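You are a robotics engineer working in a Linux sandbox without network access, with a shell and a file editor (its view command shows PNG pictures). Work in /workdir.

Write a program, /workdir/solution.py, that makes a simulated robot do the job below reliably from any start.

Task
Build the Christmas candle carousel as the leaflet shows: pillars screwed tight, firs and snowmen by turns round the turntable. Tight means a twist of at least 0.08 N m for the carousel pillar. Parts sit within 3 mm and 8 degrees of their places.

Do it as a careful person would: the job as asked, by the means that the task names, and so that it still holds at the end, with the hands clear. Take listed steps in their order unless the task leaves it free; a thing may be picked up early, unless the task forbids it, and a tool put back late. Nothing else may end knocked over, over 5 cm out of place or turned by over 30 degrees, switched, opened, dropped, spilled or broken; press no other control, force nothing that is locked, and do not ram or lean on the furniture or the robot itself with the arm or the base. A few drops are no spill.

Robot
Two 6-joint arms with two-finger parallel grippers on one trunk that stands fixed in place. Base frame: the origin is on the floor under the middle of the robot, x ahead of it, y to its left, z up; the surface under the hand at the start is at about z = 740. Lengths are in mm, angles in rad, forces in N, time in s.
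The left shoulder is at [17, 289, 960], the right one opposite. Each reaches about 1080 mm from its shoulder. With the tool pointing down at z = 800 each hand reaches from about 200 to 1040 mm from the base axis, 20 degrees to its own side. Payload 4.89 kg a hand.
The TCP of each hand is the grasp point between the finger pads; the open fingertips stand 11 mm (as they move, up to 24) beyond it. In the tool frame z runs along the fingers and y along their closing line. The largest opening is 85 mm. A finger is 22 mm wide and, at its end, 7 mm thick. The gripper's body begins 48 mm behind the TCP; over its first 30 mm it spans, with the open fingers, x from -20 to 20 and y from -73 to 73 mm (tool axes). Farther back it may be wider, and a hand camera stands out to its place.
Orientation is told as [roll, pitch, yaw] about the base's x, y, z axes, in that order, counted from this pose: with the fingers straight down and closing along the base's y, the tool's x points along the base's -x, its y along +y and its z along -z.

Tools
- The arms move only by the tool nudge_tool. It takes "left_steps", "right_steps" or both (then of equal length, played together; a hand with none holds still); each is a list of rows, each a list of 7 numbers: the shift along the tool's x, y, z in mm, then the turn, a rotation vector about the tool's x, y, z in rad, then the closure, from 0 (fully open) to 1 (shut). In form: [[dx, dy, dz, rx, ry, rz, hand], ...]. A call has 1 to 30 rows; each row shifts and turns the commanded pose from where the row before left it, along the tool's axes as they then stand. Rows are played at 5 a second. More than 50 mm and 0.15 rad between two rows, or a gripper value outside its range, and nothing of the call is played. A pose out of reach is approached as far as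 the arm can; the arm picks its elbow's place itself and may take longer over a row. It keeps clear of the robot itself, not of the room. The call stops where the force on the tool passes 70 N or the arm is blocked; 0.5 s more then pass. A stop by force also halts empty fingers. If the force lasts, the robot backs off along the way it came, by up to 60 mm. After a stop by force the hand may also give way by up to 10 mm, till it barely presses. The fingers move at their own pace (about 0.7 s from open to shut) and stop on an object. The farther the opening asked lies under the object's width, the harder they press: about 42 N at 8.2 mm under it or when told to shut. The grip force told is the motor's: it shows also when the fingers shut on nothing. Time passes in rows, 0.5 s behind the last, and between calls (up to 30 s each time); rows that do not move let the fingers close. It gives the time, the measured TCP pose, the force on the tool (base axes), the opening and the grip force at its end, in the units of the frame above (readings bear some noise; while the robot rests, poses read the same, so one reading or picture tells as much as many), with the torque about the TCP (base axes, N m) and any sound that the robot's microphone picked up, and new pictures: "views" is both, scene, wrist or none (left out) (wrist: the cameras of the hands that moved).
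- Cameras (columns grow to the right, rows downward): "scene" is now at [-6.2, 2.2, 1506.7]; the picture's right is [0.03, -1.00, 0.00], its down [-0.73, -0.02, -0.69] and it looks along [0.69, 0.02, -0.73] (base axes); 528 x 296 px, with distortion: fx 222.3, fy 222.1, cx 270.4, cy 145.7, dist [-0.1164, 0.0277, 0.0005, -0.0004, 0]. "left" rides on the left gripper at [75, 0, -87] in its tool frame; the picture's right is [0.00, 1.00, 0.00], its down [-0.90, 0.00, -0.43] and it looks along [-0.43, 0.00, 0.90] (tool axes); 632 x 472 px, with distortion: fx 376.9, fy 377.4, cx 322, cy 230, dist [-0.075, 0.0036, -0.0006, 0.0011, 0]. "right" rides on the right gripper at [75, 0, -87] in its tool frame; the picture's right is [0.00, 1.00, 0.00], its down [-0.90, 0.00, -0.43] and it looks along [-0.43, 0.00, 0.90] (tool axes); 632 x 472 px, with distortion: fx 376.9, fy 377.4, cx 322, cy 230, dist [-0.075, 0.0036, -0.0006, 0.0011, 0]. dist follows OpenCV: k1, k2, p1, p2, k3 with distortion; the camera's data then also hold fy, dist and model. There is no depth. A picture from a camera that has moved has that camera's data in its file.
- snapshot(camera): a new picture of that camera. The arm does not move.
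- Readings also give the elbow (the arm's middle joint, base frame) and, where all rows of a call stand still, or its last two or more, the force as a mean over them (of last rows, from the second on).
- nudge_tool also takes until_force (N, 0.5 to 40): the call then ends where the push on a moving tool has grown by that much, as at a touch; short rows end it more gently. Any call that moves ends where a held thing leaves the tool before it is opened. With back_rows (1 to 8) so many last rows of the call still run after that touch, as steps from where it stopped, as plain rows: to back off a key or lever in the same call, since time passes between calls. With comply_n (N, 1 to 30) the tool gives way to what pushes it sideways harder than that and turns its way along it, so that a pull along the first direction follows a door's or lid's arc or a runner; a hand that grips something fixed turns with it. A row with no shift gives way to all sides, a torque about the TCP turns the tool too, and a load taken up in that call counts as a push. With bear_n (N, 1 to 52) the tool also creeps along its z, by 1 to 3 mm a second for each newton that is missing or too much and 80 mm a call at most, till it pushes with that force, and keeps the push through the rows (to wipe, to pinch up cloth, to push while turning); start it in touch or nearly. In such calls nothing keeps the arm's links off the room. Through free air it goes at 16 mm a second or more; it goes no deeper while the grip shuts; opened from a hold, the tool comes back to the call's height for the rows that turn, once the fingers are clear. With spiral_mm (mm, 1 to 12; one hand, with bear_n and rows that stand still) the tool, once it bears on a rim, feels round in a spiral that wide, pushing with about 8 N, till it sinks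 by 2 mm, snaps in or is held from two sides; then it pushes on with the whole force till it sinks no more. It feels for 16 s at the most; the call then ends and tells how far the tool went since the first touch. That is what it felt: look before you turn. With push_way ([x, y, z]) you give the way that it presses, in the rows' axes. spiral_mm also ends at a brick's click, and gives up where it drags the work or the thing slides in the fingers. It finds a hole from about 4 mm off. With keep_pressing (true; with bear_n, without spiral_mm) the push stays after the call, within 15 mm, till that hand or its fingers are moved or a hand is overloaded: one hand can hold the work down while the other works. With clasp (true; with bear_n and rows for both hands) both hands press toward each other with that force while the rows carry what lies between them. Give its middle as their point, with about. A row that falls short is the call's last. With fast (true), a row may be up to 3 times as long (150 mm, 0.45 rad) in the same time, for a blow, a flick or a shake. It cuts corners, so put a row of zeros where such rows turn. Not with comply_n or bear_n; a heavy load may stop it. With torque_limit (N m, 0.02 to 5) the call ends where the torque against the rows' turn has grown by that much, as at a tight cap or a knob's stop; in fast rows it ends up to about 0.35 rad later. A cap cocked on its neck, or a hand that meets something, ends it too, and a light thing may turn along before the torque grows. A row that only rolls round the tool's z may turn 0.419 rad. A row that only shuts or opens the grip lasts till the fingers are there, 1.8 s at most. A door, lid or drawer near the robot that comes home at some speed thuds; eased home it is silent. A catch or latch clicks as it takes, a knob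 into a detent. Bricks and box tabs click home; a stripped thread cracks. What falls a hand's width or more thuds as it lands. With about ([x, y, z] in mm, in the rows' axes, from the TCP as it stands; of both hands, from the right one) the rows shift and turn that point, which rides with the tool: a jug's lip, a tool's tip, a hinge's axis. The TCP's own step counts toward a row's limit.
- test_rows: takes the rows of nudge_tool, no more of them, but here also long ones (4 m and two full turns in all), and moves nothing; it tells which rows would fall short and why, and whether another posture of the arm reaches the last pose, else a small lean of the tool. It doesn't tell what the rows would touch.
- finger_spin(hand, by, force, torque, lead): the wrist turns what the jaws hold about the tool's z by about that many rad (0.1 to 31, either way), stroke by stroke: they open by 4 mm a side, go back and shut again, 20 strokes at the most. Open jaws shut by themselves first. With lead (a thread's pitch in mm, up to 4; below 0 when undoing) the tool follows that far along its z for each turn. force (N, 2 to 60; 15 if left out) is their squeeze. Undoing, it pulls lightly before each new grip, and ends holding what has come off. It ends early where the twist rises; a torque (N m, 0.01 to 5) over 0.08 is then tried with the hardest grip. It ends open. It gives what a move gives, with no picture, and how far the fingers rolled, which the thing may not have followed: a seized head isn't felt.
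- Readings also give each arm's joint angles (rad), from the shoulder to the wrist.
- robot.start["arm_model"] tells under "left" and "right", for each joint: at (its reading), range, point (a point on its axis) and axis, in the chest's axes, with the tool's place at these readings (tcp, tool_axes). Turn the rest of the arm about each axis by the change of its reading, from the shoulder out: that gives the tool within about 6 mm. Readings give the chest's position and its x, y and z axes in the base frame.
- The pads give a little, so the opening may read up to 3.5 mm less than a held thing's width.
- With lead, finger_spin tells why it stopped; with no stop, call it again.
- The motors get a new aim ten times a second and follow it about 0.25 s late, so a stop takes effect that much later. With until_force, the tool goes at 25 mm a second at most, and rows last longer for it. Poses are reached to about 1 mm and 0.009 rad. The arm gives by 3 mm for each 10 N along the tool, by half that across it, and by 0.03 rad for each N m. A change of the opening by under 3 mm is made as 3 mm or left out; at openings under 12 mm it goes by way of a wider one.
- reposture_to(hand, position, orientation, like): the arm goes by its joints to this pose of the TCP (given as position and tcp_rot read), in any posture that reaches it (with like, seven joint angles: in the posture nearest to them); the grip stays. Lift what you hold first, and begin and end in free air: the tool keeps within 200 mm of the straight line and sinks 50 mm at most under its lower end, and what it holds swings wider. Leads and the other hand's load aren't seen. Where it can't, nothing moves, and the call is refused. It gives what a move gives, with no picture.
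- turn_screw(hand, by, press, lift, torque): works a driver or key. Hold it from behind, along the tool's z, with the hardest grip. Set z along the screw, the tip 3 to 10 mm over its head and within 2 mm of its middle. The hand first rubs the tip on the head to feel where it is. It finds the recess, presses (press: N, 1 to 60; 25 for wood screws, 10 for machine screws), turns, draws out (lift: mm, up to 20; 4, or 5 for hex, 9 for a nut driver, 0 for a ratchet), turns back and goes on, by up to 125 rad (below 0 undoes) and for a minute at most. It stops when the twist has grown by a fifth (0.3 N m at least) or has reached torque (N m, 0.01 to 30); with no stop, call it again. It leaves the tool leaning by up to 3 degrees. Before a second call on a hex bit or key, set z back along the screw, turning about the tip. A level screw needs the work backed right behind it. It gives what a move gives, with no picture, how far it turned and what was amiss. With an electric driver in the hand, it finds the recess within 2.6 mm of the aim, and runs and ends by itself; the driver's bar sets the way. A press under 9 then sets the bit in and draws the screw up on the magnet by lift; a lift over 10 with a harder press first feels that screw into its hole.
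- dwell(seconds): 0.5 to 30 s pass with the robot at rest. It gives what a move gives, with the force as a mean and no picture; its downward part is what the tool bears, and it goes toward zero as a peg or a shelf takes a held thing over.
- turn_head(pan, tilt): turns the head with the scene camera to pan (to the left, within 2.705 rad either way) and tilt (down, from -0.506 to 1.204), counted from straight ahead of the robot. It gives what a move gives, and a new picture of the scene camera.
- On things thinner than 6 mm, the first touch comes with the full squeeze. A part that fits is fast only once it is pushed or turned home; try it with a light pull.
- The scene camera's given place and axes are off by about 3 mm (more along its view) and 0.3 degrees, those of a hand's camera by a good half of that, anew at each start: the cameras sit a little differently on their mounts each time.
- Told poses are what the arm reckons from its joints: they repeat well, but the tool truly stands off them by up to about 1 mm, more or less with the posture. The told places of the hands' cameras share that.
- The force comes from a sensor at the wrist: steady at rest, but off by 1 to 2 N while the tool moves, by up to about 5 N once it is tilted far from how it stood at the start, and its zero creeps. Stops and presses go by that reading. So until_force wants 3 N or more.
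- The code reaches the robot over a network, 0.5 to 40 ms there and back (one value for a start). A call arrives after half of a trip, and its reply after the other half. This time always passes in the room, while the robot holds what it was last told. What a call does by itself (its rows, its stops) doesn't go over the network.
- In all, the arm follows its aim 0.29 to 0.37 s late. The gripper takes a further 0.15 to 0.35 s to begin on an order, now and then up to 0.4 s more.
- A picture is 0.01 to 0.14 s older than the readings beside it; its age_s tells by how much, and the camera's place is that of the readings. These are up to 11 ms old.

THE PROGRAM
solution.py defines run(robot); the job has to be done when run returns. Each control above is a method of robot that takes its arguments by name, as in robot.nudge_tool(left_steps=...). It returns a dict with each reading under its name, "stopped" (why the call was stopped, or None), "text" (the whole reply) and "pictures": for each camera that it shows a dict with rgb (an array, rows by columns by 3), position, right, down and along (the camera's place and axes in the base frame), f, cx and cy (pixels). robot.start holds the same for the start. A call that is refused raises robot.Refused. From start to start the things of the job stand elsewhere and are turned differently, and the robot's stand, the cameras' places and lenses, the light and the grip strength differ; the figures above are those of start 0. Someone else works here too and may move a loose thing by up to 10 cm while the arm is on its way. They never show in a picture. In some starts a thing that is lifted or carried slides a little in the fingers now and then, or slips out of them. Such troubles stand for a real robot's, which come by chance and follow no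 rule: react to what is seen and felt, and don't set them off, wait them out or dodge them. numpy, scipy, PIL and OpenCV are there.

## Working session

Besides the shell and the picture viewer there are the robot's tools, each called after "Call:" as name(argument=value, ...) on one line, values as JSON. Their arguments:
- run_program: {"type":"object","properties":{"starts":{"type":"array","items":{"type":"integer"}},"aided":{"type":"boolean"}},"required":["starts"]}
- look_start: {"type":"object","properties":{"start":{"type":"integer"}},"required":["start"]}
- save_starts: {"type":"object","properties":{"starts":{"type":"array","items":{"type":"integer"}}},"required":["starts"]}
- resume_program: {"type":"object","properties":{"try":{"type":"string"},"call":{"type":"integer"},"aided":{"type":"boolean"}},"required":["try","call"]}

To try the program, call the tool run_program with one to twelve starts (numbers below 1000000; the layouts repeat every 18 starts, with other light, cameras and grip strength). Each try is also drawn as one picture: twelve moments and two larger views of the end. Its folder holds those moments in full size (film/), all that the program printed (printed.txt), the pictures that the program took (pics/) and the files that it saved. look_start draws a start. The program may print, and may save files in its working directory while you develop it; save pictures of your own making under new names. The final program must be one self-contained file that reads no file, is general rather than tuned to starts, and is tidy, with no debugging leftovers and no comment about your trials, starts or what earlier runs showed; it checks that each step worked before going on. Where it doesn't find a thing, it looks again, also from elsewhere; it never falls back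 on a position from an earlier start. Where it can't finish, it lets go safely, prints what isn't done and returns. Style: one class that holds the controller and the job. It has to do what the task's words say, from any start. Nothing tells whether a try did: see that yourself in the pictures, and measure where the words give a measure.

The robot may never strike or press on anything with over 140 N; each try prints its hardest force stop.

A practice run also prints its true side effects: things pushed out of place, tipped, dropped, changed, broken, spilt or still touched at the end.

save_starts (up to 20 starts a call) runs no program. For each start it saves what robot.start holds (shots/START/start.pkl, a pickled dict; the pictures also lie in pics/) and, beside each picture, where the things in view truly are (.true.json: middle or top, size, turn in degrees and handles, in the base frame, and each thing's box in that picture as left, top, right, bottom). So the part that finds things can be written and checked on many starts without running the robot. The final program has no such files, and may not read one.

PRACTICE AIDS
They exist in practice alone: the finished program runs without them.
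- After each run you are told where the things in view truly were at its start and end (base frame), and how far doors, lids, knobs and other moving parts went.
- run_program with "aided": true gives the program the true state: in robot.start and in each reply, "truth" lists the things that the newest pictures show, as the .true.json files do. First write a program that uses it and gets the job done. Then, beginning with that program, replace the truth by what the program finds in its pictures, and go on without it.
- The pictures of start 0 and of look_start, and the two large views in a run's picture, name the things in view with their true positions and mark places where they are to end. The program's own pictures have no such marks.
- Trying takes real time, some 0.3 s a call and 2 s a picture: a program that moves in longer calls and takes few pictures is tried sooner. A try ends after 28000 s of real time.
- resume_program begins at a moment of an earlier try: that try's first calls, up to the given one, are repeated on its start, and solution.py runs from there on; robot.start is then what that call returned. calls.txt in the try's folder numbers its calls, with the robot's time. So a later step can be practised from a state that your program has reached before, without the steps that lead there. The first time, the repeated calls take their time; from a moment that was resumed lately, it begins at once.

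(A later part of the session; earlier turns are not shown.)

View /workdir/dev/o.png

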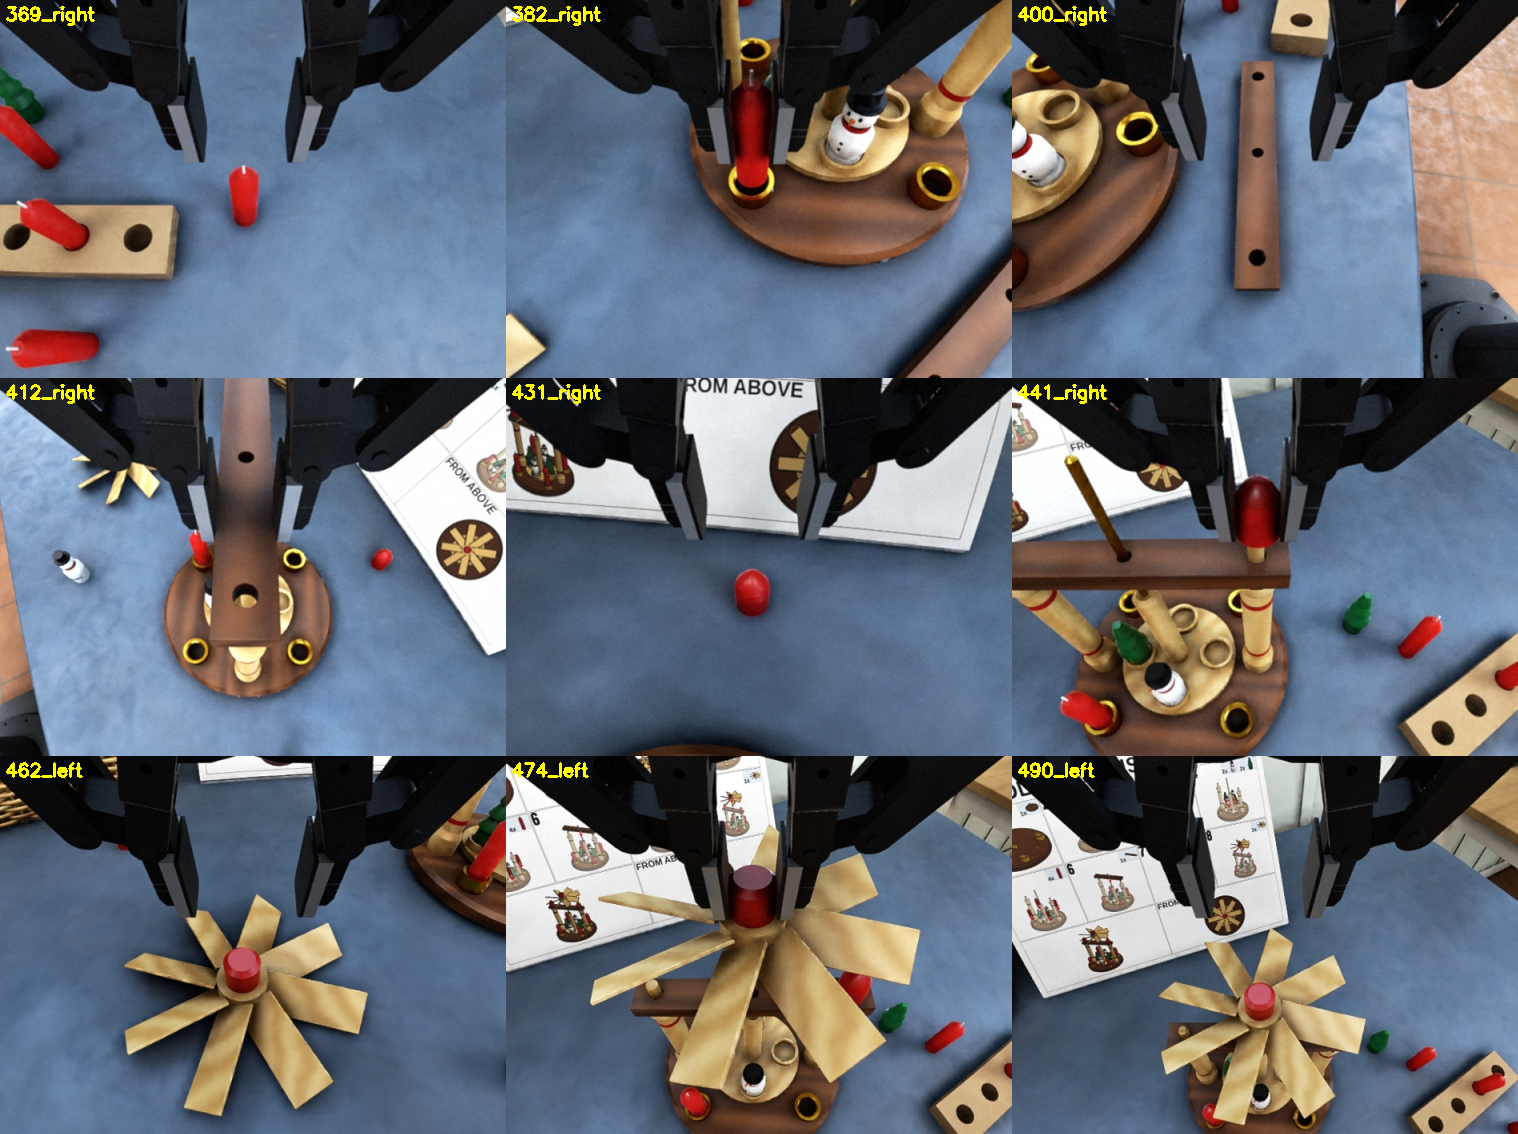

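```bash
cd /workdir && ls && ls dev runs shots | head -120
```

```text
dev
pics
runs
shots
solution.py
start0
dev:
ba0.py
base0.py
col.py
e1.py
e2.py
e3.py
e4.py
e5.py
e6.py
e7.py
eR0.npy
geo.py
m0.png
m1.png
m2.png
mo.py
mont.py
o.png
o2.png
side.py
vis0.py
x0.py

runs:
002_start0
003_start0
004_start0
005_start0
006_start0
007_start0
008_start0
009_start0
010_start0

shots:
0
1
10
11
12
13
14
15
16
17
2
3
4
5
6
7
8
9
```

```bash
cd /workdir && cat dev/geo.py dev/x0.py dev/vis0.py dev/mo.py
```

```text
import numpy as np
import cv2
from types import SimpleNamespace as Bag
from scipy import ndimage, optimize
from scipy.spatial.transform import Rotation

UP = np.array([0.0, 0.0, 1.0])
DOWNWARD = np.diag([-1.0, 1.0, -1.0])


def unit(v):
    return v / (np.linalg.norm(v, axis=-1, keepdims=True) + 1e-12)


def turn(vector):
    return Rotation.from_rotvec(vector).as_matrix()


def turn_of(matrix):
    return Rotation.from_matrix(matrix).as_rotvec()


def heading(angle):
    return np.stack([np.cos(angle), np.sin(angle), np.zeros_like(angle, dtype=float)], -1)


def wrap(angle, period=2 * np.pi):
    return (angle + period / 2) % period - period / 2


def hand_axes(yaw, tilt=0.0):
    return turn(UP * yaw) @ turn([0, -tilt, 0]) @ DOWNWARD


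def project(view, points):
    q = (points - view.p) @ view.R
    depth = np.maximum(q[..., 2], 1e-3)
    x, y = np.clip(q[..., 0] / depth, -1.6, 1.6), np.clip(q[..., 1] / depth, -1.2, 1.2)
    k1, k2, p1, p2, k3 = view.dist
    r = x * x + y * y
    m = 1 + r * (k1 + r * (k2 + r * k3))
    return np.stack([x * m + 2 * p1 * x * y + p2 * (r + 2 * x * x),
                     y * m + p1 * (r + 2 * y * y) + 2 * p2 * x * y], -1) * view.f + view.c


def sample(image, uv):
    flat = uv.reshape(-1, 2).astype(np.float32)
    n = len(flat)
    flat = np.vstack([flat, np.zeros((-n % 256 + 256, 2), np.float32)]).reshape(-1, 256, 2)
    out = cv2.remap(image, flat, None, cv2.INTER_LINEAR)
    return out.reshape(-1, *image.shape[2:])[:n].reshape(*uv.shape[:-1], *image.shape[2:])


def make_view(pic, error):
    u, _, vt = np.linalg.svd(np.array([pic['right'], pic['down'], pic['along']], float).T)
    view = Bag(told_p=np.array(pic['position'], float), told_R=u @ vt, dist=np.array(pic['dist'], float),
               f=np.array([pic['f'], pic['fy']]), c=np.array([pic['cx'], pic['cy']]), rgb=pic['rgb'].astype(np.float32))
    return remount(view, error)


def remount(view, error):
    view.p = view.told_p + view.told_R @ error[:3]
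    view.R = view.told_R @ turn(error[3:])
    return view
AN=np.linspace(0,2*np.pi,40,endpoint=False); CC=heading(AN)
def rim_edges(v,P,reach):
    uv=project(v,P); n=project(v,P+CC*.1)-uv
    t=np.roll(uv,-1,0)-np.roll(uv,1,0); m=np.stack([t[:,1],-t[:,0]],1); m*=np.sign((m*n).sum(1))[:,None]; m=unit(m)
    s=np.arange(-reach,reach+.01,.25); Q=uv[:,None]+s[None,:,None]*m[:,None]
    g=np.ascontiguousarray(v.rgb[...,1]-v.rgb[...,2])
    dv=-ndimage.gaussian_filter1d(sample(g,Q),3,axis=1,order=1)
    k=dv[:,1:-1].argmax(1)+1; i=np.arange(len(k)); a,b,c=dv[i,k-1],dv[i,k],dv[i,k+1]
    off=s[k]+.25*np.clip(.5*(a-c)/(a-2*b+c-1e-9),-1,1)
    return uv+off[:,None]*m,m,b>2
def rims(b): return [np.array([b[0],b[1],b[3]])+72*heading(b[2]+np.pi/4+k*np.pi/2)+12.15*CC for k in range(4)]
def ba(views,b,e,free):
    x=np.r_[b,e]
    for reach in (8,5,3,2):
        obs=[[rim_edges(remount(v,x[4:]),P,reach) for P in rims(x)] for v in views]
        def res(y):
            y=np.r_[y,x[len(y):]]
            return np.concatenate([((project(remount(v,y[4:]),P)-q)*m).sum(1)[ok] for v,o in zip(views,obs) for P,(q,m,ok) in zip(rims(y),o)])
        n=10 if free else 4
        so=optimize.least_squares(res,x[:n],loss='cauchy',f_scale=.7,x_scale=[1,1,.01,1,1,1,1,.003,.003,.003][:n]); x[:n]=so.x
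    print('BA',np.round(x,4),np.median(abs(so.fun)).round(2),len(so.fun))
    return x[:4],x[4:]
class X:
    def __init__(s,robot):
        s.r=robot; s.last=robot.start; s.g={'left':0,'right':0}; s.e={'left':np.zeros(6),'right':np.zeros(6)}
    def pose(s,h):
        return np.array(s.last[h+'_position'],float), Rotation.from_euler('xyz',s.last[h+'_tcp_rot']).as_matrix()@DOWNWARD
    def call(s,name,h,tag='',**k):
        o=s.last=getattr(s.r,name)(**k)
        L=o['text'].split('\n'); extra=[l for l in L if not l.startswith(('t:','left_','right_','chest','head','left joints','right joints'))]
        if tag is not None: print(f"{tag or name} t{o['t']} {h[0]} {o[h+'_position']} {o[h+'_tcp_rot']} F{o[h+'_force']} T{o[h+'_ft_torque']} w{o[h+'_width']} g{o[h+'_grip_force']}",extra or '')
        return o
    def rows(s,h,p,R,step=45,astep=.14,start=None):
        p0,Ra=start or s.pose(h)
        rv=turn_of(Ra.T@R)
        n=int(max(1,np.ceil(np.linalg.norm(p-p0)/step),np.ceil(np.linalg.norm(rv)/astep)))
        return [[float(v) for v in (*((Ra@turn(rv*i/n)).T@(p-p0)/n),*(rv/n),s.g[h])] for i in range(n)]
    def n(s,h,rows,tag='',**k):
        for i in range(0,len(rows),30): o=s.call('nudge_tool',h,tag,**{h+'_steps':rows[i:i+30]},**k)
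        return o
    def go(s,h,p,R=None,step=45,tag=None,**k):
        if R is None: R=s.pose(h)[1]
        return s.n(h,s.rows(h,np.array(p,float),R,step)+[[0]*6+[s.g[h]]],tag,**k)
    def fine(s,h,p,R,tag='fine'):
        s.go(h,p,R)
        for i in range(3):
            if np.linalg.norm(s.pose(h)[0]-p)<.4: break
            s.go(h,p,R,tag=None)
        print(tag,'err',np.round(s.pose(h)[0]-p,2))
    def by(s,h,d,step=45,tag='by',**k):
        p,R=s.pose(h); return s.n(h,s.rows(h,p+d,R,step),tag,**k)
    def grip(s,h,w,tag='grip'):
        s.g[h]=float(np.clip((85.3-w)/85.8,0,1)); return s.n(h,[[0]*6+[s.g[h]]],tag)
    def look(s,h): return make_view(s.r.snapshot(camera=h)['pictures'][h],s.e[h])
    def truth(s,name=None):
        T=s.last['truth']; return [t for t in T if name in t['name']]
    def show(s,*names):
        T=s.r.snapshot(camera='scene').get('truth',[])
        for t in T:
            if any(n in t['name'] for n in names): print('   ',t['name'],t['centre'],t['yaw'],t['tilt'],t['foot_top_z'])
    def calib(s,h,b):
        vs=[]
        for yaw,z,tilt in ((-1.3,930,0),(1.3,930,0),(0,870,.5)):
            s.go(h,[b[0],b[1],z],hand_axes(yaw,tilt)); vs.append(s.look(h))
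        b,s.e[h]=ba(vs,b,s.e[h],True); return b
import json, numpy as np, cv2
from scipy.spatial.transform import Rotation as Rot
class Cam:
    def __init__(s,d,rgb=None):
        s.p=np.array(d['position'],float); R=np.array([d['right'],d['down'],d['along']],float).T
        u,_,vt=np.linalg.svd(R); s.R=u@vt
        s.f=np.array([d['f'],d['fy']]); s.c=np.array([d['cx'],d['cy']]); s.k=np.array(d['dist'],float)
        s.rgb=d.get('rgb',rgb)
    def fix(s,e):
        s.p=s.p+s.R@np.array(e[:3]); s.R=s.R@Rot.from_rotvec(e[3:]).as_matrix(); return s
    def proj(s,P):
        q=(np.asarray(P,float)-s.p)@s.R; x=q[...,0]/q[...,2]; y=q[...,1]/q[...,2]
        k1,k2,p1,p2,k3=s.k; r=x*x+y*y; m=1+r*(k1+r*(k2+r*k3))
        return np.stack([x*m+2*p1*x*y+p2*(r+2*x*x),y*m+p1*(r+2*y*y)+2*p2*x*y],-1)*s.f+s.c
    def ray(s,uv):
        d=(np.asarray(uv,float)-s.c)/s.f; x,y=d[...,0].copy(),d[...,1].copy(); k1,k2,p1,p2,k3=s.k
        for _ in range(10):
            r=x*x+y*y; m=1+r*(k1+r*(k2+r*k3))
            x,y=(d[...,0]-2*p1*x*y-p2*(r+2*x*x))/m,(d[...,1]-p1*(r+2*y*y)-2*p2*x*y)/m
        return np.stack([x,y,np.ones_like(x)],-1)@s.R.T
    def plane(s,uv,z):
        r=s.ray(uv); return s.p+r*((z-s.p[2])/r[...,2])[...,None]
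def load(f):
    f=f.replace('.png','')
    return Cam(json.load(open(f+'.json')),cv2.imread(f+'.png')[...,::-1].copy())
def rect(cam,o,a,b,ra,rb,k=4,grid=10,gamma=1):
    A=np.arange(ra[0],ra[1],1/k); B=np.arange(rb[1],rb[0],-1/k)
    P=np.array(o)+A[None,:,None]*np.array(a)+B[:,None,None]*np.array(b)
    uv=cam.proj(P).astype(np.float32)
    im=cv2.remap(cam.rgb,uv[...,0],uv[...,1],cv2.INTER_CUBIC)[...,::-1].copy()
    im=(255*(im/255)**gamma).astype(np.uint8)
    ov=im.copy()
    if grid:
        for v in range(int(np.ceil(ra[0]/grid))*grid,int(ra[1]),grid):
            x=int(round((v-ra[0])*k)); cv2.line(ov,(x,0),(x,len(B)),(0,255,255),1)
            if v%(2*grid)==0: cv2.putText(im,str(v),(x-8,10),0,.38,(0,0,255),1);cv2.putText(ov,str(v),(x-8,10),0,.38,(0,0,255),1)
        for v in range(int(np.ceil(rb[0]/grid))*grid,int(rb[1]),grid):
            y=int(round((rb[1]-v)*k)); cv2.line(ov,(0,y),(len(A),y),(0,255,255),1)
            if v%(2*grid)==0: cv2.putText(im,str(v),(0,y+4),0,.38,(0,0,255),1);cv2.putText(ov,str(v),(0,y+4),0,.38,(0,0,255),1)
    return cv2.addWeighted(im,.7,ov,.3,0)
import sys, numpy as np, cv2
# usage: mo.py out cols scale rot files...
out=sys.argv[1]; cols=int(sys.argv[2]); sc=float(sys.argv[3]); rot=int(sys.argv[4])
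ims=[]
for f in sys.argv[5:]:
    im=cv2.imread(f)
    if rot: im=im[::-1,::-1].copy()
    if im.shape[:2]!=(472,632):
        c=np.zeros((472,632,3),np.uint8); k=min(632/im.shape[1],472/im.shape[0]); im=cv2.resize(im,None,fx=k,fy=k); c[:im.shape[0],:im.shape[1]]=im[:472,:632]; im=c
    im=cv2.resize(im,None,fx=sc,fy=sc,interpolation=cv2.INTER_CUBIC if sc>1 else cv2.INTER_AREA)
    cv2.putText(im,f.split('/')[-1][:-4],(5,20),0,.6,(0,255,255),2)
    ims.append(im)
while len(ims)%cols: ims.append(np.zeros_like(ims[0]))
cv2.imwrite(out,np.vstack([np.hstack(ims[i:i+cols]) for i in range(0,len(ims),cols)]))
```

View /workdir/start0/pics/000_scene.png

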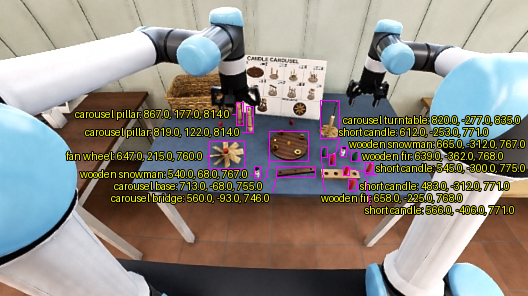

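```bash
cd /workdir && cat dev/e7.py dev/e5.py; ls runs/002_start0/pics runs/004_start0/pics runs/005_start0/pics runs/009_start0/pics runs/010_start0/pics | grep png | tr '\n' ' '; ls shots/0 shots/0/*; cat shots/0/pics/*scene.true.json | head -c 3000
```

```text
def run(robot):
    c=X(robot); L='left'; R='right'; V=hand_axes(0)
    c.e[L]=np.array([-.0557,-1.2238,-4.158,-.0008,-.0009,.0037]); c.e[R]=np.array([-.5035,-.8049,.8757,-.0001,.001,-.0031])
    c.last=robot.dwell(seconds=.5); c.g[L]=0; c.g[R]=.6
    b=np.array([698.2,-66.47,-2.066,770.9]); b,_=ba([c.look(R)],b,c.e[R],False); B=np.r_[b[:2],0]
    off=np.array([-.4,-1.07,0]); hd=b[2]+np.pi/2
    def pick(h,xy,z,A,reach,w,wo,lift=1050):
        P=np.r_[xy,740+z]+off-reach*A[:,2]
        c.go(h,np.r_[P[:2],lift],A); c.grip(h,wo,None); c.go(h,P+UP*60,A); c.look(h); c.fine(h,P,A); c.grip(h,w); c.go(h,np.r_[P[:2],lift],A)
    def put(h,xy,z0,z,A,reach,depth,wo,name,lift=1050,f=5,push=3):
        P=np.r_[xy[:2],z0+z]-reach*A[:,2]
        c.go(h,np.r_[P[:2],lift],A); c.fine(h,P,A); c.look(h)
        c.by(h,-UP*depth,step=1,until_force=f); c.show(name)
        for i in range(push): c.by(h,-UP*2,step=1); 
        c.show(name); c.by(h,UP*(2*push+2),step=1,tag='pull'); c.by(h,UP*2,step=1,tag='pull'); c.by(h,-UP*15,step=1,until_force=12);
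        c.grip(h,wo); c.go(h,np.r_[P[:2],lift],A); c.show(name)
    A=hand_axes(0,0)
    pick(R,[566,-406],40,A,10,0,36,1000)
    put(R,B+72*heading(hd+.75*np.pi),776,40,hand_axes(hd),10,22,30,'candle',1000,push=5)
    yb=np.radians(-81)
    A=hand_axes(yb,.0)
    pick(R,np.array([560,-93])-30*heading(yb)[:2],6,A,19,0,45,1050)
    A=hand_axes(b[2]+np.pi)
    put(R,B-30*heading(b[2]+np.pi),956,6,A,19,76,45,'bridge',1050,push=3)
    A=hand_axes(0,0.2)
    pick(R,[870,-87],10,A,18,0,40,1050)
    put(R,B+66*heading(b[2]),912,10,hand_axes(hd,.2),18,20,36,'finial',1050,push=7)
    c.go(R,[600,-300,1050],V)
    A=hand_axes(-.3,.2)
    pick(L,[647,215],30,A,18,0,44,1080)
    put(L,B+[.2,.3,0],956,30,hand_axes(hd,.2),18,35,40,'fan',1080,push=5)
    c.look(L)
def run(robot):
    c=X(robot); L='left'; R='right'; V=hand_axes(0)
    c.e[L]=np.array([-.0557,-1.2238,-4.158,-.0008,-.0009,.0037]); c.e[R]=np.array([-.5035,-.8049,.8757,-.0001,.001,-.0031])
    c.last=robot.dwell(seconds=.5); c.g[L]=0
    c.go(L,[690,-65,1000],hand_axes(0))
    b=np.array([699.8,-66,np.radians(-118),771.2]); b,_=ba([c.look(L)],b,c.e[L],False)
    off=np.array([-.2,-1,0])
    A=hand_axes(-.3,.45); head=np.array([867,177,740+122.5])+off
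    c.grip(L,45); c.go(L,head-5*A[:,2]+UP*100,A); c.fine(L,head-5*A[:,2],A); c.grip(L,0)
    c.by(L,UP*190)
    stud=np.r_[b[:2],0]+66*heading(b[2]); A=hand_axes(.4,.45)
    c.go(L,stud+UP*1050,A); c.fine(L,stud+UP*(776+122.5)-5*A[:,2],A); c.look(L)
    c.by(L,-UP*17,step=1,until_force=5); c.show('pillar')
    ctr=stud+UP*(762+122.5)
    def sweep(y0,y1,**k):
        n=int(np.ceil(abs(y1-y0)/.145)); d=(y1-y0)/n; rows=[]
        for i in range(n):
            A,B=hand_axes(y0+i*d,.45),hand_axes(y0+(i+1)*d,.45)
            rows+=c.rows(L,ctr-5*B[:,2],B,astep=.15,start=(ctr-5*A[:,2],A))
        return c.n(L,rows,**k)
    for i in range(12):
        sweep(.4,-1.6,tag='fw',torque_limit=.3)
        c.grip(L,34,None)
        sweep(-1.6,.4,tag=None); ctr[2]-=1/np.pi; A=hand_axes(.4,.45); c.go(L,ctr-5*A[:,2],A); c.grip(L,0,None)
        if i%4==3: c.show('pillar','base')
    c.by(L,-UP*3,step=1)
    for i in range(10):
        sweep(.4-i*.13,.4-(i+1)*.13,tag=None); c.call('dwell',L,seconds=.5)
    c.show('pillar','base')
    c.grip(L,40); c.by(L,UP*100); c.go(L,[600,250,1050],V)
000_left.png 000_right.png 000_scene.png 002_right.png 003_right.png 005_right.png 006_right.png 007_right.png 008_right.png 010_right.png 011_right.png 012_right.png 013_right.png 015_right.png 016_right.png 017_right.png 018_right.png 021_right.png 022_left.png 024_left.png 025_left.png 027_left.png 030_left.png 031_scene.png 000_left.png 000_right.png 000_scene.png 003_left.png 006_left.png 008_left.png 011_left.png 013_left.png 014_right.png 017_right.png 018_right.png 019_right.png 021_right.png 022_right.png 023_right.png 025_right.png 026_right.png 028_right.png 032_right.png 037_left.png 041_left.png 000_left.png 000_right.png 000_scene.png 002_left.png 005_left.png 007_left.png 013_left.png 020_left.png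 024_left.png 028_right.png 035_left.png 036_scene.png 040_left.png 041_scene.png 272_right.png 276_right.png 285_right.png 287_scene.png 289_scene.png 292_scene.png 294_right.png 299_right.png 313_right.png 315_scene.png 319_scene.png 322_scene.png 323_right.png 332_scene.png 337_right.png 347_right.png 350_scene.png 354_scene.png 357_scene.png 358_right.png 365_right.png 369_right.png 382_right.png 384_scene.png 390_scene.png 396_scene.png 400_right.png 412_right.png 417_scene.png 421_scene.png 427_scene.png 431_right.png 441_right.png 443_scene.png 451_scene.png 457_scene.png 462_left.png 474_left.png 477_scene.png 483_scene.png 489_scene.png 490_left.png shots/0/start.pkl

shots/0:
pics
start.pkl

shots/0/pics:
000_left.json
000_left.png
000_left.true.json
000_right.json
000_right.png
000_right.true.json
000_scene.json
000_scene.png
000_scene.true.json
{"time_s": 0.0, "things": [{"name": "carousel base", "centre": [713.0, -68.0, 755.0], "size": [184.0, 184.0, 31.0], "yaw": -105.0, "tilt": 0, "foot_top_z": [740.0, 771.0], "box": [269, 131, 308, 161]}, {"name": "finial", "centre": [849.0, 279.0, 754.0], "size": [20.0, 20.0, 29.0], "yaw": -177.0, "tilt": 0, "foot_top_z": [740.0, 769.0]}, {"name": "finial", "centre": [870.0, -87.0, 754.0], "size": [20.0, 20.0, 29.0], "yaw": 179.0, "tilt": 0, "foot_top_z": [740.0, 769.0]}, {"name": "carousel turntable", "centre": [820.0, -277.0, 835.0], "size": [92.0, 92.0, 190.0], "yaw": 59.0, "tilt": 0, "foot_top_z": [740.0, 930.0], "box": [320, 100, 339, 138]}, {"name": "wooden fir", "centre": [658.0, -225.0, 768.0], "size": [24.0, 24.0, 56.0], "yaw": 178.0, "tilt": 0, "foot_top_z": [740.0, 796.0], "box": [321, 147, 327, 157]}, {"name": "wooden snowman", "centre": [540.0, 68.0, 767.0], "size": [22.0, 22.0, 54.0], "yaw": -154.0, "tilt":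 0, "foot_top_z": [740.0, 794.0], "box": [254, 166, 260, 178]}, {"name": "wooden fir", "centre": [639.0, -362.0, 768.0], "size": [24.0, 24.0, 56.0], "yaw": -145.0, "tilt": 0, "foot_top_z": [740.0, 796.0], "box": [351, 151, 358, 161]}, {"name": "wooden snowman", "centre": [665.0, -312.0, 767.0], "size": [22.0, 22.0, 54.0], "yaw": -125.0, "tilt": 0, "foot_top_z": [740.0, 794.0], "box": [340, 146, 346, 156]}, {"name": "carousel bridge", "centre": [560.0, -93.0, 746.0], "size": [164.0, 24.0, 12.0], "yaw": -81.0, "tilt": 0, "foot_top_z": [740.0, 752.0], "box": [276, 166, 315, 177]}, {"name": "fan wheel", "centre": [647.0, 215.0, 760.0], "size": [154.0, 154.0, 40.0], "yaw": -32.0, "tilt": 0, "foot_top_z": [740.0, 780.0], "box": [209, 141, 244, 168]}, {"name": "short candle", "centre": [612.0, -253.0, 771.0], "size": [16.0, 16.0, 62.0], "yaw": 57.0, "tilt": 0, "foot_top_z": [740.0, 802.0], "box": [329, 154, 335, 165]}, {"name": "short candle", "centre": [483.0, -312.0, 771.0], "size": [16.0, 16.0, 62.0], "yaw": -29.0, "tilt": 0, "foot_top_z": [740.0, 802.0], "box": [348, 179, 356, 190]}, {"name": "short candle", "centre": [545.0, -300.0, 775.0], "size": [16.0, 16.0, 62.0], "yaw": -90.0, "tilt": 0, "foot_top_z": [744.0, 806.0], "box": [343, 166, 349, 175]}, {"name": "short candle", "centre": [566.0, -406.0, 771.0], "size": [16.0, 16.0, 62.0], "yaw": 83.0, "tilt": 0, "foot_top_z": [740.0, 802.0], "box": [365, 162, 373, 174]}, {"name": "carousel pillar", "centre": [819.0, 122.0, 814.0], "size": [25.0, 25.0, 149.0], "yaw": -89.0, "tilt": 0, "foot_top_z": [740.0, 889.0], "box": [246, 106, 253, 132]}, {"name": "carousel pillar", "centre": [867.0, 177.0, 814.0], "size": [25.0, 25.0, 149.0], "yaw": -54.0, "tilt": 0, "foot_top_z": [740.0, 889.0], "box": [236, 102, 243, 125]}]}
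```

```bash
cd /workdir && python3 dev/mo.py dev/m0.png 3 0.9 1 runs/002_start0/pics/{002_right,005_right,008_right,012_right,022_left,025_left}.png && python3 dev/mo.py dev/m1.png 3 0.9 1 runs/010_start0/pics/{358_right,365_right,382_right,400_right,412_right,431_right,441_right,474_left,490_left}.png 2>&1 | tail -1; ls runs/010_start0/pics | tr '\n' ' '
```

```text
TypeError: 'NoneType' object is not subscriptable
365_right.json 365_right.png 369_right.json 369_right.png 382_right.json 382_right.png 384_scene.json 384_scene.png 390_scene.json 390_scene.png 396_scene.json 396_scene.png 400_right.json 400_right.png 412_right.json 412_right.png 417_scene.json 417_scene.png 421_scene.json 421_scene.png 427_scene.json 427_scene.png 431_right.json 431_right.png 441_right.json 441_right.png 443_scene.json 443_scene.png 451_scene.json 451_scene.png 457_scene.json 457_scene.png 462_left.json 462_left.png 474_left.json 474_left.png 477_scene.json 477_scene.png 483_scene.json 483_scene.png 489_scene.json 489_scene.png 490_left.json 490_left.png 
```

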